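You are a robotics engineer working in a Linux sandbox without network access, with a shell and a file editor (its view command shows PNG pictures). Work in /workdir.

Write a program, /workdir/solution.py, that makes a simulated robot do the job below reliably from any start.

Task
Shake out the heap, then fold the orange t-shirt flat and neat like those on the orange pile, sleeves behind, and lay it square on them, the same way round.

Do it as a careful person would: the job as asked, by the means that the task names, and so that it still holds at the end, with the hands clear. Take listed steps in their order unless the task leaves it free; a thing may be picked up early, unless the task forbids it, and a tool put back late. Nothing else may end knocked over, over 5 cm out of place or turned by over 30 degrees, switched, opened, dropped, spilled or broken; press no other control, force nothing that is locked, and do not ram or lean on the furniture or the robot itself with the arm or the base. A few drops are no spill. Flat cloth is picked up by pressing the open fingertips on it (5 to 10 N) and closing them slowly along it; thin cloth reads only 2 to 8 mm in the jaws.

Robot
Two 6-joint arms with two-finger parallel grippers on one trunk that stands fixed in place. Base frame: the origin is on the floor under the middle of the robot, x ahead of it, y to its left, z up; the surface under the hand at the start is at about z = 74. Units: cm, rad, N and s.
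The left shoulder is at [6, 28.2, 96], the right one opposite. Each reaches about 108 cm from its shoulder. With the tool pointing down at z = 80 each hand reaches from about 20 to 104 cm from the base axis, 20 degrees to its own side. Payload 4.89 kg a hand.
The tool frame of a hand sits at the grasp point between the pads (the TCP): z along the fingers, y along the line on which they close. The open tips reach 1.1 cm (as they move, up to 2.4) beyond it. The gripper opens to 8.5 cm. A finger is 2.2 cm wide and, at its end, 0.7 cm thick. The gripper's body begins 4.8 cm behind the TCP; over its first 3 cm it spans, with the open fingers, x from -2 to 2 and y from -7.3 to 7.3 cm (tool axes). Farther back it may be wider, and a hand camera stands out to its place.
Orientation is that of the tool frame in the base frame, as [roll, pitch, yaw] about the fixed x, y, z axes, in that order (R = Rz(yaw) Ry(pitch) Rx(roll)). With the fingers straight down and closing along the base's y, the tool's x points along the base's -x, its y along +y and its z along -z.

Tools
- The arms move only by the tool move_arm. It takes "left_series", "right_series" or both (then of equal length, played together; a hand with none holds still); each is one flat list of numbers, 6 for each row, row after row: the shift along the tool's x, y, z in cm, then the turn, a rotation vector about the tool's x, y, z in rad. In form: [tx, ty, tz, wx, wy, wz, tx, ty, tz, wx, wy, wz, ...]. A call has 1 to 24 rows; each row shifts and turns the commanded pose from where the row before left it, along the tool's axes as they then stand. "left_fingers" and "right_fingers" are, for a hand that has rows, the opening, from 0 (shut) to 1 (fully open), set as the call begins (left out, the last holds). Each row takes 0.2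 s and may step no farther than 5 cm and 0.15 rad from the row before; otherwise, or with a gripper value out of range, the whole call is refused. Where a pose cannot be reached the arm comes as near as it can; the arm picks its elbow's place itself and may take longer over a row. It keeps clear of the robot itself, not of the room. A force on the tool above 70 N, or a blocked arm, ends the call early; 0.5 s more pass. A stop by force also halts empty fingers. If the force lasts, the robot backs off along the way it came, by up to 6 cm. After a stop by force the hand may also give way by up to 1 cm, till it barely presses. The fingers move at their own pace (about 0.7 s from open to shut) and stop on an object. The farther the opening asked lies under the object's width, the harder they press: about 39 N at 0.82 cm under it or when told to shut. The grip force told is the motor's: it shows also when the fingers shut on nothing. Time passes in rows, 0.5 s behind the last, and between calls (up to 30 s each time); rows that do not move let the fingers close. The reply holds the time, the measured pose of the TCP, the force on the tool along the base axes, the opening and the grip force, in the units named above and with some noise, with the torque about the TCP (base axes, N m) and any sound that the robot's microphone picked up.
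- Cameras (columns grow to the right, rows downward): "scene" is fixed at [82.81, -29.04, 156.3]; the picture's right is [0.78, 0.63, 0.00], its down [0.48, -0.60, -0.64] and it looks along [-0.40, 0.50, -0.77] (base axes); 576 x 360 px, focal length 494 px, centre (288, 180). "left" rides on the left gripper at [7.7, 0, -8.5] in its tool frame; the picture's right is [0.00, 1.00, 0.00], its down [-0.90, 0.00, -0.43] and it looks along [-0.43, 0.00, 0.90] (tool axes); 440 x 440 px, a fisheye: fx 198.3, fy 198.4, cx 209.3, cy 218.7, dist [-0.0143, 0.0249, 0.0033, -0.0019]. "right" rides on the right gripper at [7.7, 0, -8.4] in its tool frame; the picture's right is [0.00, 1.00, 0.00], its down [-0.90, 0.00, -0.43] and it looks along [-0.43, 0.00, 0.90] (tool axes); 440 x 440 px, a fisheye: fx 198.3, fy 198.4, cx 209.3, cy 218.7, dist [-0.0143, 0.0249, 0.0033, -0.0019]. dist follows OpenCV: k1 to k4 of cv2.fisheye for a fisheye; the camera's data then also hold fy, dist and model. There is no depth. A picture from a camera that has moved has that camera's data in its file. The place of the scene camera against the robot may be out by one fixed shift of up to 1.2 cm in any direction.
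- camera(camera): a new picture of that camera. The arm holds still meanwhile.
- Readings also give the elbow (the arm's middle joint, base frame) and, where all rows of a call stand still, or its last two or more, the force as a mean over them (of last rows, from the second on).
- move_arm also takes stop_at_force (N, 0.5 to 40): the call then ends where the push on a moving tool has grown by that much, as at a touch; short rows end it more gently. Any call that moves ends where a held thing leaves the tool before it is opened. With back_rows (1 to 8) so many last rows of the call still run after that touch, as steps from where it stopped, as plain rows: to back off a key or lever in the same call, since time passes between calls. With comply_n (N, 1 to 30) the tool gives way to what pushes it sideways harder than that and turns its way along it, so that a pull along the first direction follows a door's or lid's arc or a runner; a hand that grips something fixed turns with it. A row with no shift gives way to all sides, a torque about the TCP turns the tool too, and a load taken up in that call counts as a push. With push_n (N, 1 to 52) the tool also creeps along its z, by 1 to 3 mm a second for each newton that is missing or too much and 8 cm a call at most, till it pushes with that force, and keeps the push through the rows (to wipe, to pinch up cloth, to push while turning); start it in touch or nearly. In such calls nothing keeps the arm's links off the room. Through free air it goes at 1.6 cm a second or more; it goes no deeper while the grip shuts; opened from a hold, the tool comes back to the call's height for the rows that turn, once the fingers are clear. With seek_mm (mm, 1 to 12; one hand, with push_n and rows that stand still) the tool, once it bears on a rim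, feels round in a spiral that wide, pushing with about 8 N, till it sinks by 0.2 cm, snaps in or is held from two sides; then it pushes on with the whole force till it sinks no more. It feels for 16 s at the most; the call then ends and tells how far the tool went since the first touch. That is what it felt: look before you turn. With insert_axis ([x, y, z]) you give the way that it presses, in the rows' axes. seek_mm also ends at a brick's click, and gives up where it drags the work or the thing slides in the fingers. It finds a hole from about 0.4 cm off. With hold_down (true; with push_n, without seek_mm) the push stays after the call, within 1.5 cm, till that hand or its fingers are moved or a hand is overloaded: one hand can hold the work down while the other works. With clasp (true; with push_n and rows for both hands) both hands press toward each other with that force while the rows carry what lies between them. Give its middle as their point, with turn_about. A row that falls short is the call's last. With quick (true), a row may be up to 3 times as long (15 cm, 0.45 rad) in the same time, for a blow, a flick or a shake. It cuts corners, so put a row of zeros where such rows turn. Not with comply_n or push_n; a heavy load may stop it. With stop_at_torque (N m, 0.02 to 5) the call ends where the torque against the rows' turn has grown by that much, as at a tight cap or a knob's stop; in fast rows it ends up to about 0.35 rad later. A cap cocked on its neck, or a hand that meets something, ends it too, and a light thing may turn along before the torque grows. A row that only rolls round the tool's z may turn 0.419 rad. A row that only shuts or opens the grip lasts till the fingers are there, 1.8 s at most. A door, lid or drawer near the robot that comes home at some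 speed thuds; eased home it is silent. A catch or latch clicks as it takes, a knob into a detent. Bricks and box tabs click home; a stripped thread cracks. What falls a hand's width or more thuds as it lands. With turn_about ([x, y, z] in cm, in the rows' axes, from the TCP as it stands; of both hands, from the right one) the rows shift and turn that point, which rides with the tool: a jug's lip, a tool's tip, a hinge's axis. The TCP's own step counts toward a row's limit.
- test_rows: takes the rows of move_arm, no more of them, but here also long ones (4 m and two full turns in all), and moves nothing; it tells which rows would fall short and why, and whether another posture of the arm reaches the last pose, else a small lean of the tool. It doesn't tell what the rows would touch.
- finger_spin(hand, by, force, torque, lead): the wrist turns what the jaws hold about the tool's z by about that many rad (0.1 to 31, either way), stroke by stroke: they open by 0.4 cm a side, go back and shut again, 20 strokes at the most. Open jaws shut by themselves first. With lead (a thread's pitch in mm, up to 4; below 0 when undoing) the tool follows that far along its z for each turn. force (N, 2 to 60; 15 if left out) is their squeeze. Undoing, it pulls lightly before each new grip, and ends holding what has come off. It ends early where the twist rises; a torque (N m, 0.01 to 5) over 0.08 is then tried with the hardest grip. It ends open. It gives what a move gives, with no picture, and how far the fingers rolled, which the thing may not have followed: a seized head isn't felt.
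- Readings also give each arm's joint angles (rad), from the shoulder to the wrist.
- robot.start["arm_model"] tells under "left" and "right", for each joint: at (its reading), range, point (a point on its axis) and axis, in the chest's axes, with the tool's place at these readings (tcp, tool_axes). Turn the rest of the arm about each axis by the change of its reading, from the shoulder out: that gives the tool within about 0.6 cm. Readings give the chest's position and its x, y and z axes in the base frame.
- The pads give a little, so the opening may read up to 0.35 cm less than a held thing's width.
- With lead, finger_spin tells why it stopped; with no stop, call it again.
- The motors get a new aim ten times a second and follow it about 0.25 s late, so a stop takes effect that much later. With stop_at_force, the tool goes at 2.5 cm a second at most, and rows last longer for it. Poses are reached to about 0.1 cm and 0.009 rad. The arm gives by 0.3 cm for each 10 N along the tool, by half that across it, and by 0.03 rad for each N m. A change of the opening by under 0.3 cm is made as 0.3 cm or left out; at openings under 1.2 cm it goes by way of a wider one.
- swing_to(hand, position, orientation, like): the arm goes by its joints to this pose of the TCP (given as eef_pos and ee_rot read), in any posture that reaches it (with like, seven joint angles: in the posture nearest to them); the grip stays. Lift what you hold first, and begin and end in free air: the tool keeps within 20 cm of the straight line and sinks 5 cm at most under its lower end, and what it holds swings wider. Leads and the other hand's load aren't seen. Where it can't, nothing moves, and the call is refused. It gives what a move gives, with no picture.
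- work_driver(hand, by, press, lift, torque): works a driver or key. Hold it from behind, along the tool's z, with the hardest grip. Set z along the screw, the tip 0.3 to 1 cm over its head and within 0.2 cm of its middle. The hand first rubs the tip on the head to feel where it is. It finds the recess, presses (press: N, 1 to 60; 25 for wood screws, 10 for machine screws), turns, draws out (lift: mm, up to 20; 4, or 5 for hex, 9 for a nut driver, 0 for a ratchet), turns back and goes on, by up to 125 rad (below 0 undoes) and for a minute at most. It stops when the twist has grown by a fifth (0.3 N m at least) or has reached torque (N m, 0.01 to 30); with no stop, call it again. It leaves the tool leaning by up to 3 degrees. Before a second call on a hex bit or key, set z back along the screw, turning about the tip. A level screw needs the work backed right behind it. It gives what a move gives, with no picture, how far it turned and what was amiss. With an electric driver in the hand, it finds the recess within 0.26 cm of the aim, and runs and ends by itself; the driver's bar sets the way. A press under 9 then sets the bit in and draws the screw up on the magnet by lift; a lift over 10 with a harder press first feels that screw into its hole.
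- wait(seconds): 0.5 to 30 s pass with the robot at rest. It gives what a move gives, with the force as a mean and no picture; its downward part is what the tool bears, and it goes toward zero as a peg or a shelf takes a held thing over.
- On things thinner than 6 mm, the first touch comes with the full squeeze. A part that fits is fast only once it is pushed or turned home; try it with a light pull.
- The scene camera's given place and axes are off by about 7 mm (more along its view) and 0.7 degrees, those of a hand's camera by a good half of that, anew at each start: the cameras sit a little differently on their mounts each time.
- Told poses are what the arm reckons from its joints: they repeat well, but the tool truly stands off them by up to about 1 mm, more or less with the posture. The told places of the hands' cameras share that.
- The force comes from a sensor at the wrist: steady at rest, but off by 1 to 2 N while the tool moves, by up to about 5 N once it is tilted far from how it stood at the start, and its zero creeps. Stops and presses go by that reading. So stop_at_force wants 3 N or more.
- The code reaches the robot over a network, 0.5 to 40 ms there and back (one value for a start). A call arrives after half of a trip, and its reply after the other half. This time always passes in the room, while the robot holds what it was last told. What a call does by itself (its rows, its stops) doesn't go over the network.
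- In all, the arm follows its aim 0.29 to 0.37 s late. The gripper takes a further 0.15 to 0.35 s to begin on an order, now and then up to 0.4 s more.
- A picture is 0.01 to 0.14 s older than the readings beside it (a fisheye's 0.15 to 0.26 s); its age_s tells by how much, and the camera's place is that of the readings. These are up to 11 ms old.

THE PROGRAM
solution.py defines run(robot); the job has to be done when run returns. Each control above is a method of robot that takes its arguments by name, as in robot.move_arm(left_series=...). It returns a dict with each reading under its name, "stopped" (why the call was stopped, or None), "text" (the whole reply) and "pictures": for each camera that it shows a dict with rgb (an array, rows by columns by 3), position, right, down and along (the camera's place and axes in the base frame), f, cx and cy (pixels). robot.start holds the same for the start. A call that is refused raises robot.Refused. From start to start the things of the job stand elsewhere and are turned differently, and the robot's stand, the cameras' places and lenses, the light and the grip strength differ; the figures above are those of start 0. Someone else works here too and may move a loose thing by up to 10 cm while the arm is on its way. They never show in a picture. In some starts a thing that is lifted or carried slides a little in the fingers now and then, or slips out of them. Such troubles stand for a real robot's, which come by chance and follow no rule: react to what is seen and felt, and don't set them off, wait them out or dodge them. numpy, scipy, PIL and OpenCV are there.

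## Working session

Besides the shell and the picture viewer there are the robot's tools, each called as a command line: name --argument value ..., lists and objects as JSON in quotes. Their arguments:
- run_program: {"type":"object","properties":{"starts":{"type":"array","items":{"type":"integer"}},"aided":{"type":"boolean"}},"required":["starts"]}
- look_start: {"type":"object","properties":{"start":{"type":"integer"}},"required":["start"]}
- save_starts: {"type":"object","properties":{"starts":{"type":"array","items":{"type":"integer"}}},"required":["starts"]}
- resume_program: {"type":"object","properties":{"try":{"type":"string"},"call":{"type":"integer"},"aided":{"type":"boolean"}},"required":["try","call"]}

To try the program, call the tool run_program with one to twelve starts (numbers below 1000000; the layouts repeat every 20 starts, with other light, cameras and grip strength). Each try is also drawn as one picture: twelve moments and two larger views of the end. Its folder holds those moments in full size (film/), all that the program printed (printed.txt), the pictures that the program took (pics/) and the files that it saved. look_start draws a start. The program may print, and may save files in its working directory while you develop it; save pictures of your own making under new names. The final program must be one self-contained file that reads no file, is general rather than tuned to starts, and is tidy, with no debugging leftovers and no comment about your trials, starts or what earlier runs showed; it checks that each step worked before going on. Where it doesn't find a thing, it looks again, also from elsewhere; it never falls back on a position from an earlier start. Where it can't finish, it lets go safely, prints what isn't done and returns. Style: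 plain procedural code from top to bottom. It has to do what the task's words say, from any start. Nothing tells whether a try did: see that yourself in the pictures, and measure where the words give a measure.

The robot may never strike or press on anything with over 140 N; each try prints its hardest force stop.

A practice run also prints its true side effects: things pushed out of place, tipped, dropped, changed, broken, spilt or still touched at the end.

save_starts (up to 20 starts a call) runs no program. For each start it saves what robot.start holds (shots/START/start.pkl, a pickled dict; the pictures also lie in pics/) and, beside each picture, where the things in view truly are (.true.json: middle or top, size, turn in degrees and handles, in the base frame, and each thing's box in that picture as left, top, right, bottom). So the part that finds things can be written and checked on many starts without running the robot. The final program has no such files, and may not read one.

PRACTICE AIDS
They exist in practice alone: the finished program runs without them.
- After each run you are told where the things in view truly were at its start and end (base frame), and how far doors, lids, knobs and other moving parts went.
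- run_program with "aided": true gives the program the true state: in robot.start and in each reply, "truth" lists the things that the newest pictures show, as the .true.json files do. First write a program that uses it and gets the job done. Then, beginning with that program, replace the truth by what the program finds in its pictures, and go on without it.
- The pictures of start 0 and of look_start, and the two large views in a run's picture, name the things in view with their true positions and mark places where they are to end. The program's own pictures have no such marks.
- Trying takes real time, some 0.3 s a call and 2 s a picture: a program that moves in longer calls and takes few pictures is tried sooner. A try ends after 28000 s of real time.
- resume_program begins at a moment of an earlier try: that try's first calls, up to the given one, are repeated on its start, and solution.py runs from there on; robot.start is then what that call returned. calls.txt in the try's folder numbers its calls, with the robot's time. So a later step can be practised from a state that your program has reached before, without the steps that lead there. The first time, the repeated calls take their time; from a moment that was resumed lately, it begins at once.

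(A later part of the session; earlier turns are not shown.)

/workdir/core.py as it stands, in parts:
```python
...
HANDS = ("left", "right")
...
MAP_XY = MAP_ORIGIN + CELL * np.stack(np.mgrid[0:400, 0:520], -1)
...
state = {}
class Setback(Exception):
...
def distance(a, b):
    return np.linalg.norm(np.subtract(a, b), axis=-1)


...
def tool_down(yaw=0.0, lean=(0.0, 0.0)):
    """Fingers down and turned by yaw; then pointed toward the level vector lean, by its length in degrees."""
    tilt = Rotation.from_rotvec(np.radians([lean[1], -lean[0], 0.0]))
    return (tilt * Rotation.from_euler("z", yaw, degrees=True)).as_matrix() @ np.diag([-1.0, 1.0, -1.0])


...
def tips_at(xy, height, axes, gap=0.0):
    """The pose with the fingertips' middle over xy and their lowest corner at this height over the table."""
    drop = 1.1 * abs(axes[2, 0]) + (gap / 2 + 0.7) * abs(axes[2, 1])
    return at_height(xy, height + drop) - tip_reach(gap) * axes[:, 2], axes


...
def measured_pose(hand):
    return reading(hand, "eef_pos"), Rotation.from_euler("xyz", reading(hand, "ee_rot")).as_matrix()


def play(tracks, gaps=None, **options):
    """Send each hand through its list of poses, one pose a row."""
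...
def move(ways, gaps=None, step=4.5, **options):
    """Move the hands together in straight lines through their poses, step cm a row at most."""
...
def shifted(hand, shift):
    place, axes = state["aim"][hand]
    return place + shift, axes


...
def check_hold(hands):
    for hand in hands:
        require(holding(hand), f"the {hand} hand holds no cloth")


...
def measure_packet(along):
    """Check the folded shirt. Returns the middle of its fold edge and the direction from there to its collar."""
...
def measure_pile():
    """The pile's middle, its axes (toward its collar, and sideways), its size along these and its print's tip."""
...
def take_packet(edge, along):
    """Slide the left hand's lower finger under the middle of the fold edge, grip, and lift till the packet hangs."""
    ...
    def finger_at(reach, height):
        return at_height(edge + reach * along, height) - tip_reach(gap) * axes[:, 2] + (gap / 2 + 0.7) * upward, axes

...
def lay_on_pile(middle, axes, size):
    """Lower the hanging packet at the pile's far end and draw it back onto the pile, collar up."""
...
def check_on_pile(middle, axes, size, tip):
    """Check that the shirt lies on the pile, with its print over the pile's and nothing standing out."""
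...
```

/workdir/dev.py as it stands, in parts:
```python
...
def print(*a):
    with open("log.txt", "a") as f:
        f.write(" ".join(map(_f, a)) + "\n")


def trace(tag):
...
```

```bash
cd /workdir && sed -n 470,960p core.py
```

```text
    state["grip_yaw"] = {hand: yaw + 180 * (direction(heading(line) + yaw)[0] < -0.6)
                         for hand, yaw in zip(HANDS, (180, 0))}
    lean, grips = 20 if half < 13 else 8, {}
    for hand, xy in zip(HANDS, (left, right)):
        pointing = (reach_lean(hand, xy, 0) @ line - SIDE[hand] * lean) * line
        grips[hand] = xy, tool_down(heading(line) + state["grip_yaw"][hand], pointing), deeper - SIDE[hand] * 0.5 * line
    pinch(grips, 4.2, least)
    rising = [pair_pose(middle, half, 4, lean, line)]
    half, turn = max(half - slack, 6.5), (heading(line) + 90) % 360 - 180
    for part in np.linspace(0, 1, 7)[1:]:
        rising.append(pair_pose(middle + (hang - middle) * part, half, 4 + (height - 4) * min(1, 1.25 * part),
                                lean + (35 - lean) * part, direction(90 + min(1, 1.3 * (1 - part)) * turn)))
    move_pair(rising, step=6)
    check_hold(HANDS)
    return half


def pull_between_hands():
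    return (reading("right", "wrist_force")[1] - reading("left", "wrist_force")[1]) / 2


def stretch(hang, half, height, step):
    """Move the hands apart until the cloth between them pulls. Returns half the distance at which it is just taut."""
    slack, pull = pull_between_hands(), 0.0
    while half < 27 and pull < 1.8:
        half += step if pull < 0.8 else step / 2
        move_pair([pair_pose(hang, half, height, 35)])
        check_hold(HANDS)
        pull = pull_between_hands() - slack
    return half - np.clip((pull - 2.0) / 4, 0.0, step)


def shake(hang, half, height):
    flicks = [pair_pose(hang + (x, 0), half - 0.4, height + z, 35) for x, z in ((3, 7), (3, 7), (-3, -4), (-3, -4))]
    move_pair(flicks * 2 + [pair_pose(hang, half, height, 35)], step=14.5)
    check_hold(HANDS)


def let_go(middle, half, gap):
    check_hold(HANDS)
    set_fingers(HANDS, gap)
    move_pair([pair_pose(middle, half + 1, 11, 10)], step=9)


# ---------------------------------------------------------------- moving cloth with one hand

def draw_in(hand):
    """Lift the cloth that one hand holds clear of everything, shake it and draw it over the work place."""
    place, work = state["aim"][hand][0], state["work"]

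    def pose(xy, height):
        return tips_at(xy, height, tool_down(0, reach_lean(hand, xy, height)))

    far = place[0] > 70
    clear = [pose(place[:2], 25), pose((70, work[1]), 44)] if far else [pose(place[:2], 50)]
    move({hand: clear + [pose(work - (18, 0), 54)], other(hand): [parked(other(hand))] * (len(clear) + 1)}, step=6)
    move({hand: [pose(work - (x, 0), height) for x, height in ((22, 43), (22, 43), (18, 54), (18, 54)) * 2]}, step=14.5)
    move({hand: [pose(work - (20, 0), 44), pose((work[0] + 17, work[1] / 3), 5)]})
    set_fingers([hand], 4.2)
    move({hand: [shifted(hand, (0, 0, 12))]})
    state["lifts"] = 0


def loose_end(mask):
    """One of the places just inside the cloth that jut out, are easy to reach and are far from other things."""
    inner = depth_inside(mask) > 1.5
    spots = MAP_XY[inner]
    merit = np.clip(state["room"][inner], 0, 8) - 12 * cloth_share(mask)[inner] - 0.1 * distance(spots, state["work"])
    return spots[np.random.choice(np.argsort(-merit)[:100])]


def fetch(spot):
    """Pinch the cloth with one hand, at whatever height it lies, and draw it in."""
    hand = "left" if spot[1] > 0 else "right"
    axes = tool_down(0, reach_lean(hand, spot, 0))
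    travel({hand: tips_at(spot, 15, axes, 4.2), other(hand): parked(other(hand))}, {hand: 4.2})
    move({hand: [tips_at(spot, 0.3, axes, 4.2)]}, stop_at_force=4)
    set_fingers([hand], 0, push_n=6)
    check_hold([hand])
    draw_in(hand)


def free_hands():
    """Lay down whatever the hands still hold, and take them up and apart."""
    first, last = sorted(HANDS, key=holding)
    for hand in (first, last):
        if hand == last and holding(hand):
            with suppress(Setback):
                draw_in(hand)
        with suppress(Setback):
            set_fingers([hand], 4.2)
        for shift in ((0, 0, 6), (0, 6 * SIDE[hand], 5)):
            with suppress(Setback):
                move({hand: [shifted(hand, shift)]})


def search_shirt():
    """Take the shirt off the pile if it lies there, and look for it all over the table."""
    if "pile_height" in state and top_height(look_at_pile(), state["pile"]) > state["pile_height"] + 1.5:
        fetch(state["pile"] - (3, 0))
    for pics in surveys():
        with suppress(Setback):
            return shirt_in(pics)
    raise Setback("the shirt was not found")


# ---------------------------------------------------------------- shaking out

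def arm_clearance(left, right):
    """How far each hand at these places stays on its own side of the other arm; 0 if one is out of reach."""
    clearance = distance(left, right)
    for hand, own, others in (("left", left, right), ("right", right, left)):
        if distance(own, REACH_CENTRE[hand]) > REACH or own[0] > REACH:
            return 0.0
        beyond, beside = axes_of(unit(own - SHOULDER[hand])) @ (others - own)
        if beyond < 0:
            clearance = min(clearance, -SIDE[hand] * beside)
    return clearance


def hands_for(first, second):
    """The two places as those of the left and the right hand, or None if the hands cannot take both."""
    if distance(first, second) < 14 or sample(state["room"], [first, second]).min() < 4.5:
        return None
    grips = max((first, second), (second, first), key=lambda pair: arm_clearance(*pair))
    just_tried = distance(grips, state["grips"]).max() < 1.5
    return grips if arm_clearance(*grips) > 9.5 and not just_tried else None


def find_hem(mask):
    """A straight end of the hem's width between square corners: those corners and the direction into the cloth."""
    depth = depth_inside(mask)
    shape = np.array([[0, v] for v in np.linspace(-14, 14, 11)]
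                     + [[u, side * HALF_WIDTH] for u in np.linspace(1.5, 16, 6) for side in (-1, 1)])
    best, hem = 1.3, None
    for (p, _), (q, _) in combinations(corners(mask), 2):
        for inward in (across(unit(p - q)), across(unit(q - p))):
            misfit = abs(sample(depth, (p + q) / 2 + shape @ axes_of(inward))).mean()
            if 26 < distance(p, q) < 35 and misfit < best:
                best, hem = misfit, (p, q, inward)
    return hem


def face_up(view, mask, middle, inward):
    """Whether the print's wide lower end shows where a shirt with this hem has it."""
    midriff = abs((MAP_XY - middle) @ across(inward)) < 11
    u, v = axes_of(inward) @ (print_places(view, mask & midriff) - middle).T
    if len(u) * CELL ** 2 < 10:
        return False
    lowest = np.percentile(u, 3)
    one_side, other_side = np.percentile(v[u < lowest + 3.5], [1, 99])
    return 14 < lowest < 22 and other_side - one_side > 7.8 and abs(one_side + other_side) < 7


def fit_flat_shirt(mask, middle, inward):
    """The middle of the hem and the direction to the neck if the shirt lies at its full length, else None."""
    def hem_shape(p):
        shape = [[0, v] for v in np.linspace(-13, 13, 11)] + [[u, side * p[3]] for u in range(2, 20, 3) for side in (-1, 1)]
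        return p[:2] + shape @ axes_of(direction(np.degrees(p[2])))

    fit, hem_misfit = fit_outline(mask, hem_shape, [[*middle, np.radians(heading(inward)), HALF_WIDTH]])
    axes = axes_of(direction(np.degrees(fit[2])))
    shift, neck_misfit = fit_neck(mask, fit[:2], axes, 0.0)
    if max(hem_misfit, neck_misfit) < 0.4 and fit[3] > HALF_WIDTH - 0.9 and -1.4 < shift[0] < 2.3 and abs(shift[1]) < 2.5:
        return fit[:2], unit((NECK[0] + shift) @ axes)
    return None


def choose_grips(mask, candidates, drawn):
    """The corners to lift crumpled cloth by: far apart or, once it has been drawn out, its tail and one next to it."""
    def merit(pair):
        (p, a), (q, b) = pair
        if drawn is None:
            return distance(p, q) - 15 * (a + b)
        trailing = max(-p @ drawn - 25 * a, -q @ drawn - 25 * b)
        return 3 * trailing - abs(distance(p, q) - 32) / 3 - 25 * (a + b) - 0.1 * (p + q) @ drawn

    for (p, _), (q, _) in sorted(combinations(candidates, 2), key=merit, reverse=True):
        grips = hands_for(grip_point(mask, p), grip_point(mask, q))
        if grips:
            return grips
    return None


def shake_and_lay(left, right, trail=None, by_hem=False):
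    """Shake the cloth out by two places and draw it over the table. Returns the direction in which the hands drew.

    The cloth ends on that side of the line between the places to which trail points.
    """
    state["lifts"], state["grips"] = state["lifts"] + 1, (left, right)
    ahead = np.array([1.0 if trail is None else np.sign(trail @ across(left - right)), 0.0])
    work, hang = state["work"], state["work"] - 6 * ahead
    if by_hem:
        half = stretch(hang, hang_up(left, right, hang, 50, 0.5, trail, ONE_LAYER_GAP), 50, 0.8)
    else:
        half = stretch(hang, hang_up(left, right, hang, 50, 1.0), 50, 1.4)
    shake(hang, half, 50)
    move_pair([pair_pose(work + x * ahead, half, height, lean)
               for x, height, lean in ((-24, 47, 30), (-19, 39, 28), (14, 6.5, 15), (20, 4, 12))])
    let_go(work + 21.5 * ahead, half, 4.5)
    return ahead


def spread_out(view, mask):
    """Shake and lay the shirt until it lies flat and face up, pointing toward the robot or away from it.

    It is lifted by corners until the hem shows, by its top if need be to bring its face up, and last
    by the hem. When that gets nowhere, it is hung from one hand so that its folds fall out.
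    """
    held, drawn = None, None
    while state["reply"]["time"] < TIME_LIMIT:
        hem, candidates, grips, trail = find_hem(mask), corners(mask), None, None
        if hem:
            p, q, inward = hem
            face = held == "top" or face_up(view, mask, (p + q) / 2, inward)
            flat = face and held == "hem" and abs(inward[0]) > 0.9 and fit_flat_shirt(mask, (p + q) / 2, inward)
            if flat:
                state["lifts"] = MOST_LIFTS
                return mask, *flat
            if face and held != "hem":
                grips = hands_for(*(grip_point(mask, corner) + 0.8 * inward for corner in (p, q)))
            held, trail = "hem" if grips else "top", -inward if face and not grips else inward
            grips = grips or choose_grips(mask, [c for c in candidates if (c[0] - p) @ inward > 15], None)
        else:
            held, grips = "corners", choose_grips(mask, candidates, drawn)
        if grips and state["lifts"] < MOST_LIFTS + 2 * (held == "hem"):
            drawn = shake_and_lay(*grips, trail, held == "hem")
        else:
            fetch(loose_end(mask))
            held, drawn = None, None
        view, mask = look_at_shirt(state["work"], 42)
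    raise Setback("the shirt would not lie flat in time")


# ---------------------------------------------------------------- folding

def fold_place():
    return np.array([54.0, state["work"][1]])


def fold_first_side(mask, hem, along):
    """Hang the shirt from one fold line, so that this side falls behind, and draw it face down over the table."""
    work, axes = fold_place(), axes_of(along)
    local = (outline(mask) - hem) @ axes.T
    top = local[abs(local[:, 1] - SHOULDER_FOLD) < 0.5, 0].max()
    left, right = hem + np.array([[1.6, HEM_FOLD], [top - 1.6, SHOULDER_FOLD]]) @ axes
    half = stretch(work + (6, 0), hang_up(left, right, work + (6, 0), 40, 0.2, np.zeros(2)), 40, 0.7)
    shake(work + (6, 0), half, 40)
    move_pair([pair_pose(work + (x, 0), half, height, lean, tilt=tilt)
               for x, height, lean, tilt in ((20, 37, 28, 0), (16, 30, 25, 0), (-9, 5, 15, 8), (-13, 1.2, 10, 12))], step=3.5)
    let_go(work - (14.5, 0), half, 3.5)


def measure_folded_side():
    """Check the first fold. Returns the shirt's mask, the fold's end at the hem, its axes and its distance from the neck."""
    _, mask = look_at_shirt(fold_place(), 38)
    edge = outline(mask)
    shape = np.array([[u, 0] for u in range(3, 37, 3)] + [[0, w] for w in range(3, 22, 3)])
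    fit, fold_misfit = fit_outline(mask, lambda p: p[:2] + shape @ axes_of(direction(np.degrees(p[2]) - 90)),
                                   [[np.percentile(edge[:, 0], 10), np.percentile(edge[:, 1], 92), 0.01]])
    corner, axes = fit[:2], axes_of(direction(np.degrees(fit[2]) - 90))
    shift, neck_misfit = fit_neck(mask, corner, axes, 9.3)
    require(fold_misfit < 0.35 and neck_misfit < 0.55 and -1 < shift[0] < 2.8 and 7.8 < shift[1] < 11.4,
            "the first side is not folded straight")
    return mask, corner, axes, shift[1]


def turn_over(grips, ends, over, rest, brush, leans=None):
    """Pinch the cloth at each hand's grip and carry it in an arc to its end, in the direction over."""
    def axes(hand, part):
        yaw = (heading(over) + 45 * SIDE[hand]) % 180 - 90 - 45 * SIDE[hand]
        return tool_down(yaw, -30 * part * over + (leans[hand] if leans else 0))

    pinch({hand: (grips[hand], axes(hand, 0), 0.7 * over) for hand in HANDS}, 3.6)
    ways = {}
    for hand in HANDS:
        span = ends[hand] - grips[hand]
        ways[hand] = [tips_at(grips[hand] + span * (1 - np.cos(np.pi * part)) / 2,
                              0.4 + (rest[hand] - 0.4) * part + 0.3 * np.linalg.norm(span) * np.sin(np.pi * part),
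                              axes(hand, part)) for part in np.linspace(0, 1, 13)[1:]]
    move(ways, step=3.5)
    check_hold(HANDS)
    set_fingers(HANDS, 3.0)
    move({hand: [tips_at(ends[hand] + 4.5 * over, brush[hand], axes(hand, 0.3), 3.0)] for hand in HANDS}, step=1.5)
    move({hand: [tips_at(ends[hand] + 5 * over, 13, axes(hand, 0.3))] for hand in HANDS})


def fold_second_side(mask, corner, axes, neck):
    """Turn the other side over onto the back, by its hem corner and its sleeve."""
    local = (outline(mask) - corner) @ axes.T
    hem_edge = np.percentile(local[local[:, 0] < 6, 1], 90)
    tip = local[np.argmax(local @ (0.5, 1))]
    require(21.5 < hem_edge < 26.5 and tip[1] > 27, "the second side does not lie spread out")
    sleeve = (grip_point(mask, corner + tip @ axes, 3.2) - corner) @ axes.T
    places = {"left": np.array([1.8, hem_edge - 1.0]), "right": sleeve}
    widths = {"left": np.clip(2 * (hem_edge - HALF_WIDTH), 16.0, 17.0), "right": np.clip(2 * neck, *SHOULDERS)}
    roundness = {"left": 3.0, "right": 2.0}
    turn_over({hand: corner + place @ axes for hand, place in places.items()},
              {hand: corner + (u, 2 * widths[hand] + roundness[hand] - w) @ axes for hand, (u, w) in places.items()},
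              -axes[1], {"left": 2.0, "right": 3.0}, {"left": 2.5, "right": BRUSH[0]})


def measure_strip():
    """Check that both sides lie on the back. Returns the strip's mask, its middle and the direction to its collar."""
    _, mask = look_at_shirt(fold_place() - (5, 0), 36, 1.2)
    middle, sides, size = bounding_box(mask)
    require(42 < size.max() < 46 and 17 < size.min() < 21.2, "the sides are not folded to the pile's width")
    along = sides[np.argmax(size)]
    return mask, middle, -np.sign(along[1]) * along


def fold_in_half(mask, middle, along):
    """Turn the hem over onto the collar."""
    axes = axes_of(along)
    local = (outline(mask) - middle) @ axes.T
    top, hem = local[:, 0].max(), np.median(local[(local[:, 0] < 0) & (abs(local[:, 1]) < 6), 0])
    low, high = np.percentile(local[local[:, 0] < hem + 5, 1], [8, 92])
    chest = np.percentile(local[abs(local[:, 0] - top + 9) < 4, 1], [10, 90]).mean()
    start, half = hem + 2.6, (high - low) / 2 - 2.4
    end = 2 * (top - PACKET_LENGTH) - start - 2.5
    far = {hand: SIDE[hand] * (1 if middle[1] > 7 else -1) for hand in HANDS}
    turn_over({hand: middle + (start, (low + high) / 2 + far[hand] * half) @ axes for hand in HANDS},
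              {hand: middle + (end, chest + far[hand] * half) @ axes for hand in HANDS}, along,
              {"left": 3.5, "right": 3.5}, {"left": BRUSH[1], "right": BRUSH[1]}, {hand: (10 - 15 * far[hand]) * axes[1] for hand in HANDS})


def measure_packet(along):
    """Check the folded shirt. Returns the middle of its fold edge and the direction from there to its collar."""
    _, mask = look_at_shirt(fold_place() - (5, 10), 32, 2.5)
    edge = outline(mask)

    def packet_shape(p):
        shape = [[0, v] for v in np.linspace(-7, 7, 8)] + [[u, side * p[3]] for u in range(2, 19, 2) for side in (-1, 1)]
        return p[:2] + shape @ axes_of(direction(np.degrees(p[2])))

    guess = np.percentile(edge @ along, 5) * along + np.percentile(edge @ across(along), [10, 90]).mean() * across(along)
    fit, misfit = fit_outline(mask, packet_shape, [[*guess, np.radians(heading(along)), 9.2]])
    along = direction(np.degrees(fit[2]))
    length, extent = abs((edge - fit[:2]) @ axes_of(along).T).max(0)
    require(misfit < 0.45 and 19.5 < length < 24 and 16.8 < 2 * fit[3] < 21 and extent < fit[3] + 1.6,
            "the folded shirt is not square")
    return fit[:2], along


# ---------------------------------------------------------------- the pile

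def print_tip(view, mask, axes):
    """The place of the print's upper end on a folded shirt with these axes."""
    local = print_places(view, mask) @ axes.T
    require(len(local) * CELL ** 2 > 8, "the print does not show")
    return np.array([np.percentile(local[:, 0], 99.5), np.median(local[:, 1])]) @ axes


def measure_pile():
    """The pile's middle, its axes (toward its collar, and sideways), its size along these and its print's tip."""
    pics = look_at_pile()
    height = top_height(pics, state["pile"])
    view = merged_view(pics, height)
    mask = pile_in(view)
    middle, sides, size = bounding_box(mask)
    marks = print_places(view, mask)
    require(len(marks) * CELL ** 2 > 8 and squareness(mask) > 0.86, "the pile was not made out")
    offset = sides @ (middle - marks.mean(0))
    long = int(np.argmax(abs(offset)))
    axes = axes_of(sides[long] * np.sign(offset[long]))
    state["pile"], state["by_pile"], state["pile_height"] = middle, morph(mask, cv2.MORPH_DILATE, 2.0), height
    return middle, axes, size[[long, 1 - long]], print_tip(view, mask, axes)


def take_packet(edge, along):
    """Slide the left hand's lower finger under the middle of the fold edge, grip, and lift till the packet hangs."""
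    gap, yaw = 6.5, heading(along) + 90
    axes = tool_down(yaw, 48 * along)
    upward = axes[:, 1] * np.sign(axes[2, 1])

    def finger_at(reach, height):
        return at_height(edge + reach * along, height) - tip_reach(gap) * axes[:, 2] + (gap / 2 + 0.7) * upward, axes

    move({"left": [finger_at(-3, 12)]}, {"left": gap}, step=9)
    move({"left": [finger_at(-3, 1.5), finger_at(-2.5, 0.2), finger_at(-1.5, 0.0)]})
    move({"left": [finger_at(2.5, 0.05)]}, step=1.0)
    play({"left": [shifted("left", (0, 0, 0.06 * k)) for k in range(1, 6)]}, {"left": 0})
    check_hold(["left"])
    move({"left": [tips_at(edge + reach * along, height, tool_down(yaw, pitch * along))
                   for reach, height, pitch in ((8.6, 12, 30), (13.6, 20, 10), (13.6, 28, 0))]}, step=3)
    check_hold(["left"])


def lay_on_pile(middle, axes, size):
    """Lower the hanging packet at the pile's far end and draw it back onto the pile, collar up."""
    def over(reach, height, pitch, gap=0.0):
        """The pose with the fingertips at this reach from the pile's near edge and this height over it."""
        return tips_at(middle + (reach - size[0] / 2) * axes[0], state["pile_height"] + 0.8 + height,
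                       tool_down(heading(axes[0]) - 90, pitch * axes[0]), gap)

    move({"left": [over(2, 24, 18), over(21, 21, 25)]}, step=3)
    check_hold(["left"])
    move({"left": [over(20.3, 16, 38), over(13.3, 10, (38 + LAST_PITCH) / 2), over(7.2, 4.4, LAST_PITCH), over(3.8, 0.8, LAST_PITCH, 4.2),
                   over(4.5, 0.5, LAST_PITCH + 2, 4.2)]}, step=2.5)
    check_hold(["left"])
    set_fingers(["left"], 4.2)
    move({"left": [over(-3.5, 0.8, LAST_PITCH + 2, 4.2), over(-6, 12, 35)]}, step=3.5)


def check_on_pile(middle, axes, size, tip):
    """Check that the shirt lies on the pile, with its print over the pile's and nothing standing out."""
    pics = look_at_pile()
    height = top_height(pics, middle)
    require(1.5 < height - state["pile_height"] < 6.5, "the shirt does not lie flat on the pile")
    view = merged_view(pics, height)
    off = axes @ (print_tip(view, pile_in(view), axes) - tip)
    require(-1.6 < off[0] < 2.8 and abs(off[1]) < 1.9, "the shirt does not lie square on the pile")
    local = (outline(pile_in(merged_view(pics, state["pile_height"] + 1))) - middle) @ axes.T
    require(np.all(local.min(0) > -size / 2 - (2.2, 2.5)) and np.all(local.max(0) < size / 2 + (4.0, 2.5)),
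            "the shirt stands out over the pile")


# ---------------------------------------------------------------- the job

def run(robot):
    state.update(robot=robot, reply=robot.start, lifts=0, grips=np.zeros((2, 2)))
    state["aim"] = {hand: measured_pose(hand) for hand in HANDS}
    for _ in range(MOST_SETBACKS):
        undone = "shaken out, folded or laid on the pile"
        try:
            flat = spread_out(*(search_shirt() if "work" in state else look_at_table()))
            undone = "folded or laid on the pile"
            fold_first_side(*flat)
            fold_second_side(*measure_folded_side())
            mask, middle, along = measure_strip()
            fold_in_half(mask, middle, along)
            packet = measure_packet(along)
            undone = "laid square on the pile"
            middle, axes, size, tip = measure_pile()
            take_packet(*packet)
            lay_on_pile(middle, axes, size)
            check_on_pile(middle, axes, size, tip)
            print("The shirt lies folded on the pile.")
            return
        except Setback as setback:
            print(f"Setback: {setback}.")
            free_hands()
        if state["reply"]["time"] > TIME_LIMIT - 200:
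            break
    print(f"Not done: the shirt is not {undone}.")
```

```bash
cd /workdir && cat dev.py m8.py build.py summ.py fin.py
```

```text
# ======== dev hooks
import builtins as _b, traceback as _tb


def _f(x):
    if isinstance(x, np.ndarray):
        return "mask%.0f" % (x.sum() * CELL ** 2) if x.dtype == bool else "[" + " ".join("%.2f" % v for v in x.ravel()[:6]) + "]"
    if isinstance(x, (float, np.floating)):
        return "%.2f" % x
    if isinstance(x, dict):
        return "{}"
    if isinstance(x, (tuple, list)):
        return "(" + ", ".join(map(_f, x)) + ")"
    return str(x)


def print(*a):
    with open("log.txt", "a") as f:
        f.write(" ".join(map(_f, a)) + "\n")


def trace(tag):
    r = state["reply"]
    print(" ", tag, "t=%.1f" % r["time"], "call", state.get("calls", 0), *["%s %s F%s gap %.2f" % (h[0], r[h + "_eef_pos"], r[h + "_wrist_force"], r[h + "_finger_gap"]) for h in HANDS])
    for t in r.get("truth") or []:
        if t["name"] == "orange t-shirt" and tag not in ("pinch",):
            print("      ", str(t["own_corners"]), "neck", str(t["neck"]), "open", t["lies_open"], "top", t["top_z"])
        if tag == "check_on_pile" and "orange" in t["name"]:
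            print("TRUTH", repr(t))


def _wrap(name, traced=False, shown=True):
    inner = globals()[name]

    def outer(*a, **k):
        out = inner(*a, **k)
        if shown:
            print(name, "->", out)
        if traced:
            trace(name)
        if FORCE.pop(name, None):
            raise Setback("forced after " + name)
        return out
    globals()[name] = outer


for _n in ("fit_outline", "find_hem", "face_up", "choose_grips", "top_height", "find_work_place", "measure_pile", "print_tip", "stretch", "bounding_box"):
    if _n != "bounding_box":
        _wrap(_n)
for _n in ("pinch", "hang_up", "shake", "draw_in", "fetch", "take_packet", "lay_on_pile", "measure_folded_side", "measure_strip", "measure_packet"):
    _wrap(_n, True, False)
_wrap("shirt_in", True)
_require, _play, _picture, _run = require, play, picture, run
FORCE = {}


def require(condition, trouble):
    import sys
    fr = sys._getframe(1)
    if fr.f_code.co_name.startswith(("measure_", "check_on", "fold_second")):
        print("  check", fr.f_code.co_name, bool(condition), *[k + "=" + _f(v) for k, v in fr.f_locals.items() if k in ("size", "length", "extent", "hem_edge", "tip", "off", "height")],
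              *([fr.f_locals["local"].min(0), fr.f_locals["local"].max(0)] if fr.f_code.co_name == "check_on_pile" and "local" in fr.f_locals else []))
    _require(condition, trouble)


def play(tracks, gaps=None, **options):
    try:
        state["calls"] = state.get("calls", 0) + (len(next(iter(tracks.values()))) + 23) // 24
        _play(tracks, gaps, **options)
    finally:
        notes = [l[:230] for l in state["reply"].get("text", "").split("\n") if "out of reach" in l or "stopped" in l or "sound" in l or "heard" in l]
        if notes:
            import sys
            print("NOTE", [sys._getframe(i).f_code.co_name for i in (2, 3)], notes)
            trace("note")


def picture(camera):
    state["calls"] = state.get("calls", 0) + 1
    return _picture(camera)


def run(robot):
    key = KEYS.get(round(float(robot.start["pictures"]["scene"]["position"][0]), 2), 0) if "scene" in robot.start.get("pictures", {}) else 0
    for options in VARIANTS:
        globals().update(options[key % len(options)])
        print("variant", str(options[key % len(options)]))
    try:
        _run(robot)
    except Exception:
        print("CRASH", _tb.format_exc()[-900:])


_check = check_on_pile


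def dev_views(middle):
    trace("check_on_pile")
    move({"left": [(at_height((min(middle[0] - 7, 84), middle[1] - 3.3), 30), tool_down(-155))]}, {"left": FULL_GAP}, step=10)
    move({"left": [state["aim"]["left"]]})
    picture("left")
    away = (at_height((min(middle[0] - 12, 76), middle[1] - 42), 30), tool_down())
    move({"left": [(at_height((66, middle[1] + 6), 32), tool_down())], "right": [away]}, step=10)
    move({"right": [(at_height((min(middle[0] - 3, 85), middle[1] - 30), 9), tool_down(90, (0, 50)))]}, step=9)
    move({"right": [state["aim"]["right"]]})
    picture("right")
    move({"right": [away]}, step=10)


def pat(middle, axes, size):
    for reach in (2.5, 11):
        xy = middle + (reach - size[0] / 2) * axes[0]
        tool = tool_down(heading(axes[0]), 20 * axes[0])
        move({"left": [tips_at(xy, 16, tool, 8.5), tips_at(xy, 10, tool, 8.5)]}, {"left": 8.5})
        move({"left": [tips_at(xy, 5, tool, 8.5)]}, stop_at_force=5)
        trace("pat")
        move({"left": [tips_at(xy, 16, tool, 8.5)]})
    move({"left": [(at_height((min(middle[0] - 12, 80), middle[1]), 28), tool_down())]})


def check_on_pile(middle, axes, size, tip):
    try:
        _check(middle, axes, size, tip)
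    except Setback as e:
        print("Setback:", str(e))
    print("PILE", middle, axes[0], size, state["pile_height"])
    if SIDE_VIEW:
        try:
            dev_views(middle)
            pat(middle, axes, size)
            dev_views(middle)
            picture("scene")
        except Setback as e:
            print("Setback: dev", str(e))


SIDE_VIEW = True
A, B = dict(SHOULDER_FOLD=9.8, SHOULDERS=(17.8, 19.0)), dict(SHOULDER_FOLD=10.6, SHOULDERS=(19.2, 20.2))
VARIANTS = [[dict(BRUSH=(3.0, 3.3)), dict(BRUSH=(2.4, 2.5))], [A, A, B, B]]
TIME_LIMIT, LAST_PITCH = 380.0, 60
"""build.py main.py start... : solution.py with KEYS = {scene x: index in the list}"""
import sys, pickle
keys={round(float(pickle.load(open(f'shots/{s}/start.pkl','rb'))['pictures']['scene']['position'][0]),2):i for i,s in enumerate(sys.argv[2:])}
assert len(keys)==len(sys.argv[2:])
open('solution.py','w').write(open('core.py').read()+open('dev.py').read()+f'\nKEYS = {keys}\n'+open(sys.argv[1]).read())
"""one line per run: what happened"""
import sys,re
for d in sys.argv[1:]:
    out=[]
    for l in open(d+'/log.txt'):
        l=l.strip()
        if l.startswith('variant'): out.append(re.sub(r"[{}' ]|variant|LENGTHWISE|HEM_INSET|LAST_|SLEEVE_","",l)[:28])
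        elif l.startswith('choose_grips'): out.append('c' if 'None' not in l else 'c!')
        elif l.startswith('face_up'): out.append('H+' if 'True' in l else 'H-')
        elif l.startswith('fit_outline'):
            v=re.findall(r'-?\d+\.\d+',l)
            out.append('n(%s,%s|%s)'%tuple(v) if len(v)==3 else '%s'%v[-1])
        elif l.startswith('check '):
            w=l.split(); t={'measure_folded_side':'S1','fold_second_side':'s','measure_strip':'S2','measure_packet':'PK','measure_pile':'pile','check_on_pile':'ON'}[w[1]]
            x=' '.join(w[3:]); 
            if t=='ON': x=re.sub(r'size=\[.*?\] tip=\[.*?\] ','',x); 
            if t=='ON' and w[2]=='True' and x.count('[')<3 or t=='pile' and w[2]=='True': continue
            out.append(t+('' if w[2]=='True' else '!!')+' '+re.sub(r'[a-z_]+=','',x))
        elif l.startswith('Setback'): out.append('<<'+re.sub(r'a move ended early|stopped in |; the commanded.*','',l[9:])[:50]+'>>\n    ')
        elif l.startswith('NOTE') and 'held thing' not in l: out.append(l[:200])
        elif l.startswith('NOTE'): out.append(l.split(']')[0][5:]+']')
        elif l.startswith(('draw_in','fetch')): out.append(l.split()[0])
        elif l.startswith(('The shirt','Not done','CRASH')): out.append(l[:600])
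    print(d.split('/')[-1],' '.join(out))
"""final state per run: truth numbers and top/side views before and after the pat"""
import sys,glob,re,cv2,numpy as np
from devlib import *
rows=[]
for d in sys.argv[1:]:
    log=open(d+'/log.txt').read()
    T=[eval(l[6:]) for l in log.split('\n') if l.startswith('TRUTH')]
    S=[t for t in T if t['name']=='orange t-shirt']; P=[t for t in T if t['name'].startswith('folded') and t['centre'][2]>76]
    if not S or not P: continue
    P=P[0]; a=np.radians(P['yaw']+90); A=np.array([[np.cos(a),np.sin(a)],[-np.sin(a),np.cos(a)]]); c=np.array(P['centre'][:2])
    tops=[float(x)-74 for n in ('measure_strip','measure_packet') for x in re.findall(n+r' t=.*\n.*top ([\d.]+)',log)[-1:]]
    pm=np.array(re.findall(r'PILE \[(\S+) (\S+)\]',log)[-1],float)
    out='%-8s strip %.1f pk %.1f meas %s'%(d.split('_')[-1],*tops,np.round(A@(pm-c),1))
    for s in S[-2:]:
        k=(np.array(s['corners'])[:,:2]-c)@A.T; n=A@(np.array(s['neck'][:2])-c)
        out+=' | top %.1f u %.1f %.1f v %.1f %.1f neck %.1f %.1f'%(s['top_z']-78.2,k[:,0].min()+11.45,k[:,0].max()-11.45,k[:,1].min()+9.45,k[:,1].max()-9.45,*n)
    print(out)
    L=[loadpic(f) for f in sorted(glob.glob(d+'/pics/*_left.png'))]; L=[p for p in L if p['along'][0]<-0.2][-2:]
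    R=[loadpic(f) for f in sorted(glob.glob(d+'/pics/*_right.png'))]; R=[p for p in R if p['along'][1]>0.8][-2:]
    ims=[]
    for p in L:
        g=np.linspace(15,-15,270); U,V=np.meshgrid(g,g[15:-15],indexing='ij'); xy=c+U[...,None]*A[0]+V[...,None]*A[1]
        uv=project(p,np.dstack([xy,np.full(U.shape,80.)])).astype(np.float32); im=cv2.remap(p['rgb'],uv[...,0],uv[...,1],cv2.INTER_CUBIC)
        cv2.rectangle(im,(int(120-9.45*9),int(135-11.45*9)),(int(120+9.45*9),int(135+11.45*9)),(0,255,255),1); ims.append(im)
    sv=[]
    for p in R:
        u=np.linspace(-15,15,270); z=np.linspace(88,73,135); U,Z=np.meshgrid(u,z); xy=c+U[...,None]*A[0]-5*A[1]
        uv=project(p,np.dstack([xy,Z])).astype(np.float32); sv.append(cv2.remap(p['rgb'],uv[...,0],uv[...,1],cv2.INTER_CUBIC))
    while len(ims)<2: ims.append(np.zeros((270,240,3),np.uint8))
    while len(sv)<2: sv.append(np.zeros((135,270,3),np.uint8))
    im=np.hstack(ims+[np.vstack(sv)]); im=(255*(im/255.)**0.75).astype(np.uint8); cv2.putText(im,d.split('_')[-1],(4,14),0,0.5,(0,255,255),1); rows.append(im)
if len(rows)%2: rows.append(rows[0]*0)
save('viz/z.png',np.vstack([np.hstack(rows[i:i+2]) for i in range(0,len(rows),2)]))
```

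```bash
cd /workdir && python3 fin.py runs/026_start* && grep -h "take_packet t=" -A1 runs/026_start*/log.txt | cut -c1-250
```

```text
start0   strip 5.0 pk 4.7 meas [-0.5 -0.2] | top 5.0 u 2.0 -0.1 v 1.4 -0.2 neck 11.3 0.8 | top 4.2 u 1.5 -0.2 v 1.7 -0.2 neck 11.2 0.7
start1   strip 3.7 pk 5.4 meas [-1.5 -0.2] | top 4.6 u -0.4 -1.3 v 1.5 -0.6 neck 8.7 -2.7 | top 4.3 u -0.9 -0.7 v 1.7 -0.7 neck 8.6 -2.8
start11  strip 3.8 pk 4.4 meas [-1.4  0.1] | top 4.8 u 0.7 -1.9 v 0.2 -0.9 neck 8.1 -3.2 | top 4.3 u 0.5 -2.1 v 0.1 -1.0 neck 8.1 -3.2
start14  strip 4.1 pk 5.7 meas [0.4 0.6] | top 5.6 u 2.1 1.1 v 3.2 0.3 neck 10.5 -0.8 | top 4.9 u 1.4 1.1 v 3.2 1.2 neck 10.5 -0.6
start16  strip 3.8 pk 5.1 meas [-0.6 -0.1] | top 4.4 u 0.8 -1.5 v 0.6 -0.5 neck 9.2 -1.8 | top 4.1 u 0.3 -1.6 v 0.7 -0.5 neck 9.2 -2.0
start18  strip 3.8 pk 5.1 meas [-0.7 -0.1] | top 4.3 u 0.6 -0.5 v 0.4 -0.8 neck 9.1 -1.3 | top 3.9 u 0.4 -0.5 v 0.3 -0.8 neck 9.1 -1.3
start19  strip 3.9 pk 6.2 meas [-0.1  0.6] | top 5.2 u 2.6 1.3 v 2.1 0.8 neck 11.2 2.2 | top 5.1 u 2.5 1.1 v 2.1 0.8 neck 11.2 2.2
start2   strip 3.3 pk 5.2 meas [ 0.9 -0.6] | top 4.4 u 1.2 -1.1 v 0.2 -0.4 neck 9.6 -2.4 | top 4.1 u 0.9 -1.1 v 0.2 -0.4 neck 9.4 -2.2
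start3   strip 3.5 pk 4.9 meas [-0.7  0.3] | top 4.5 u 0.3 -0.7 v 0.8 -0.1 neck 8.9 -1.3 | top 4.2 u -0.0 -0.8 v 0.8 -0.0 neck 8.7 -1.2
start6   strip 3.7 pk 5.0 meas [-0.5  0.2] | top 4.8 u 1.3 -0.7 v 1.4 0.2 neck 9.3 -2.3 | top 4.2 u 0.8 -0.7 v 1.4 -0.0 neck 8.8 -2.2
start8   strip 3.3 pk 6.1 meas [-0.8 -0.3] | top 4.6 u -0.6 -1.2 v 1.0 -0.3 neck 9.3 -1.7 | top 3.8 u -1.2 -1.4 v 0.9 -0.4 neck 8.2 -2.1
  take_packet t=146.0 call 88 l [48.61, -6.02, 103.96] F[-0.3, 0.1, -0.5] gap 0.48 r [50.21, -34.97, 113.81] F[-0.9, 0.0, 0.8] gap 8.47
       [[50.0, -7.6, 86.6], [53.1, -9.3, 86.1], [49.8, -7.2, 98.4], [52.3, -4.6, 91.8]] neck [49.3, -3.9, 82.8] open 0.10 top 105.00
--
  take_packet t=149.4 call 88 l [48.39, -13.76, 104.03] F[0.3, -0.5, -1.1] gap 0.80 r [49.78, -44.33, 113.54] F[0.2, 0.0, -0.1] gap 8.52
       [[47.6, -16.9, 85.8], [52.0, -15.0, 86.5], [46.1, -14.8, 95.3], [54.0, -14.0, 92.8]] neck [49.8, -10.7, 84.1] open 0.10 top 105.30
--
  take_packet t=175.3 call 103 l [48.37, -6.95, 104.11] F[-0.2, 0.1, -1.4] gap 0.60 r [50.06, -37.85, 114.05] F[-0.7, 0.0, 0.3] gap 8.52
       [[46.7, -9.7, 85.9], [50.0, -7.2, 87.1], [48.8, -7.7, 96.9], [53.2, -7.1, 93.2]] neck [50.1, -3.7, 85.6] open 0.10 top 105.10
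--
  take_packet t=141.2 call 87 l [48.55, -11.95, 103.97] F[-0.2, 0.6, -0.4] gap 0.49 r [50.13, -42.24, 113.71] F[-0.3, -0.8, -0.3] gap 8.53
       [[48.2, -14.4, 85.7], [54.1, -15.3, 86.4], [47.9, -12.8, 95.9], [52.4, -11.6, 91.2]] neck [48.3, -8.2, 83.0] open 0.11 top 105.40
--
  take_packet t=148.1 call 87 l [47.37, -0.07, 104.16] F[-0.8, 0.6, -1.4] gap 0.72 r [50.22, -29.01, 113.86] F[-0.2, -0.2, -0.3] gap 8.48
       [[47.3, -1.5, 86.2], [50.9, -1.1, 87.2], [44.4, -1.0, 96.8], [52.7, -0.9, 93.0]] neck [48.5, 2.6, 84.7] open 0.10 top 105.60
--
  take_packet t=168.9 call 103 l [49.46, 0.73, 104.03] F[0.1, 0.1, -1.3] gap 0.68 r [50.31, -29.02, 113.73] F[0.2, -0.5, -0.3] gap 8.53
       [[49.0, -1.1, 85.5], [53.3, -0.8, 86.5], [49.4, 0.4, 94.8], [53.3, 1.2, 92.4]] neck [50.3, 4.5, 84.6] open 0.10 top 105.30
--
  take_packet t=144.5 call 83 l [49.31, -1.91, 104.16] F[0.5, 0.0, -0.5] gap 0.45 r [49.99, -32.95, 113.81] F[-0.4, 0.0, -0.2] gap 8.48
       [[49.2, -5.0, 86.6], [54.1, -7.6, 83.5], [47.5, -3.4, 93.1], [50.3, -1.0, 86.8]] neck [47.4, -0.4, 82.2] open 0.11 top 104.80
--
  take_packet t=148.9 call 89 l [48.7, -5.36, 104.28] F[-1.2, 0.4, -0.5] gap 0.65 r [50.24, -35.11, 113.62] F[0.2, -0.3, 0.6] gap 8.53
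       [[49.4, -5.7, 87.4], [51.8, -7.0, 87.0], [48.2, -5.7, 96.9], [53.4, -6.0, 92.7]] neck [49.6, -1.6, 85.0] open 0.10 top 105.90
--
  take_packet t=170.6 call 104 l [50.55, 0.26, 104.17] F[0.4, -0.2, -1.0] gap 0.55 r [50.07, -29.06, 113.73] F[0.5, 0.0, 0.2] gap 8.53
       [[50.7, -2.1, 86.1], [53.2, -1.9, 86.9], [49.0, -1.2, 96.7], [55.3, 1.5, 92.5]] neck [52.1, 0.4, 84.2] open 0.11 top 106.10
--
  take_packet t=145.0 call 87 l [48.09, -9.75, 103.96] F[-0.5, -0.3, -0.8] gap 0.65 r [50.1, -38.82, 114.09] F[0.3, -1.1, -0.6] gap 8.51
       [[47.0, -13.0, 86.7], [51.3, -11.8, 86.8], [46.0, -10.0, 97.1], [53.5, -10.2, 93.6]] neck [49.4, -7.6, 84.7] open 0.10 top 105.50
--
  take_packet t=236.3 call 143 l [48.76, -0.97, 104.09] F[-0.2, 0.4, -1.0] gap 0.65 r [50.17, -29.94, 113.83] F[-0.8, -0.5, -0.3] gap 8.51
       [[46.7, -4.5, 85.6], [52.6, -2.5, 87.6], [45.9, -2.1, 95.2], [54.9, -0.3, 93.7]] neck [49.5, -1.5, 84.3] open 0.10 top 105.40
```

View /workdir/viz/z.png

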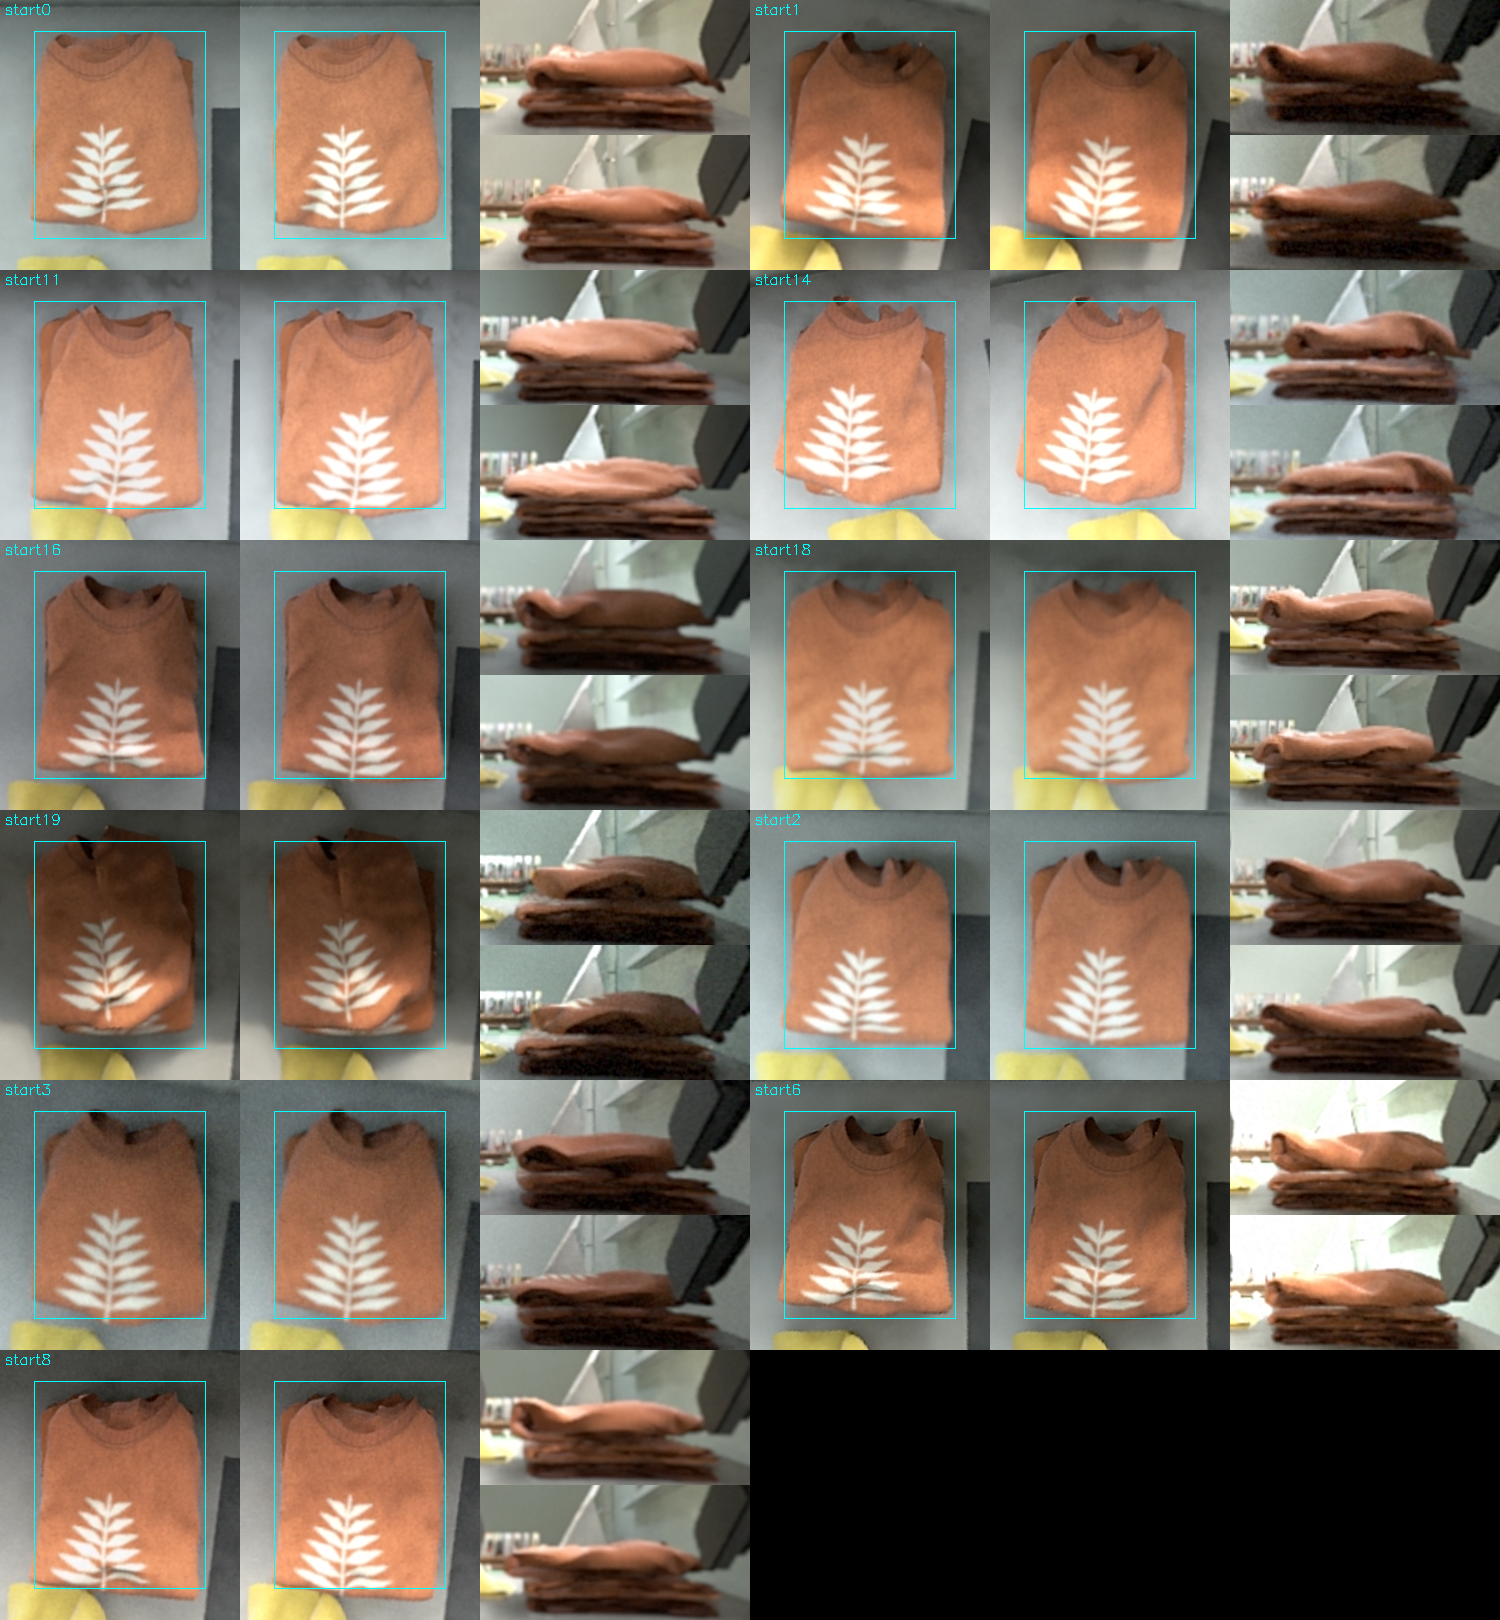

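```bash
cd /workdir && cp core.py core_v4.py && python3 - <<'E'
s=open('core.py').read()
old=s[s.index('    move({"left": [finger_at(2.5, 0.05)]}, step=1.0)'):s.index('def lay_on_pile')]
new='''    move({"left": [finger_at(GRIP_DEPTH, 0.05)]}, step=1.0)
    trace("under")
    play({"left": [shifted("left", (0, 0, 0.06 * k)) for k in range(1, 6)]}, {"left": 0})
    trace("shut")
    check_hold(["left"])
    move({"left": [tips_at(edge + reach * along, height, tool_down(yaw, pitch * along))
                   for reach, height, pitch in ((8.6, 12, 30), (13.6, 20, 10), (13.6, 28, 0))]}, step=3)
    check_hold(["left"])


'''
s=s.replace(old,new)
open('core.py','w').write(s)
E
cat > m9.py <<'E'
LAST_PITCH, GRIP_DEPTH = 60, 3.7
def run(robot):
    state.update(robot=robot, reply=robot.start, lifts=0, grips=np.zeros((2, 2)))
    state["aim"] = {hand: measured_pose(hand) for hand in HANDS}
    state["work"], state["pile"] = np.array(WORK), np.array(PILE)
    state["by_pile"] = distance(MAP_XY, state["pile"]) < 16
    try:
        packet = measure_packet(np.array([0., -1.]))
        print("packet", packet)
        middle, axes, size, tip = measure_pile()
        take_packet(*packet)
        lay_on_pile(middle, axes, size)
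        check_on_pile(middle, axes, size, tip)
    except Exception:
        print("CRASH", _tb.format_exc()[-900:])
WORK, PILE = (56., 9.), (84, 47.3)
E
python3 build.py m9.py 19 && sed -n 60,90p runs/026_start19/calls.txt | cut -c1-110
```

```text
60 107.9 s camera
61 107.9 s camera
62 110.0 s move_arm
63 112.5 s move_arm
64 115.3 s move_arm
65 119.5 s move_arm
66 120.9 s move_arm
67 122.3 s move_arm
68 123.5 s move_arm
69 125.5 s move_arm
70 126.3 s move_arm
71 126.3 s camera
72 126.3 s camera
73 128.8 s move_arm
74 130.4 s move_arm
75 130.4 s camera
76 132.2 s move_arm
77 133.9 s move_arm
78 133.9 s camera
79 136.1 s move_arm
80 137.7 s move_arm
81 139.3 s move_arm
82 141.7 s move_arm
83 144.5 s move_arm
84 150.1 s move_arm
85 152.1 s move_arm
86 155.5 s move_arm
87 156.9 s move_arm
88 158.9 s move_arm
89 161.4 s move_arm
90 162.2 s move_arm
```

resume_program --try "026_start19" --call 68 --aided true

```text
start 19: the program ran to its end; ended at 200 s after 50 calls; force stops 0; side effects: none; picture: runs/027_start19/film.png
truly, at the start (base frame, cm): orange t-shirt middle [54.8, 1.5, 77.6], its own corners (two of the hem, then the upper outer ends) [[48.8, 1.3, 74.4], [54.5, 1.8, 74.3], [58.2, -7.8, 74.3], [50.5, 8.6, 74.3]], the middle of its top edge [63.2, 0.1, 74.4], 19% lying open; yellow napkin middle [57.4, 45.8, 76.1], its own corners [[53.3, 51.2, 74.0], [49.5, 39.9, 75.0], [55.0, 38.0, 74.1], [69.3, 56.1, 74.1]], 26% lying open; clamp board middle [58.5, -33.5, 76.9], turned -90.0 degrees; blue clamp bar middle [74.7, -33.5, 74.7], turned -90.0 degrees; folded orange t-shirt middle [84.4, 46.7, 77.1], turned -84.0 degrees
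truly, at the end (base frame, cm): orange t-shirt middle [82.5, 46.6, 79.8], its own corners (two of the hem, then the upper outer ends) [[89.7, 47.2, 79.9], [90.0, 44.8, 81.5], [82.4, 48.7, 79.9], [88.6, 43.2, 81.8]], the middle of its top edge [94.3, 45.7, 80.0], 26% lying open; yellow napkin middle [57.4, 45.8, 76.1], its own corners [[53.3, 51.2, 74.0], [49.5, 39.8, 75.0], [55.0, 38.0, 74.1], [69.3, 56.1, 74.1]], 26% lying open; folded orange t-shirt middle [84.4, 46.7, 77.1], turned -84.0 degrees; folded orange t-shirt middle [85.6, 47.5, 75.0], turned -87.0 degrees; cream bead middle [62.0, 82.0, 74.9], turned 90.0 degrees; cream bead middle [57.0, 82.0, 74.9], turned 90.0 degrees; cream bead middle [52.0, 82.0, 74.9], turned 90.0 degrees
```

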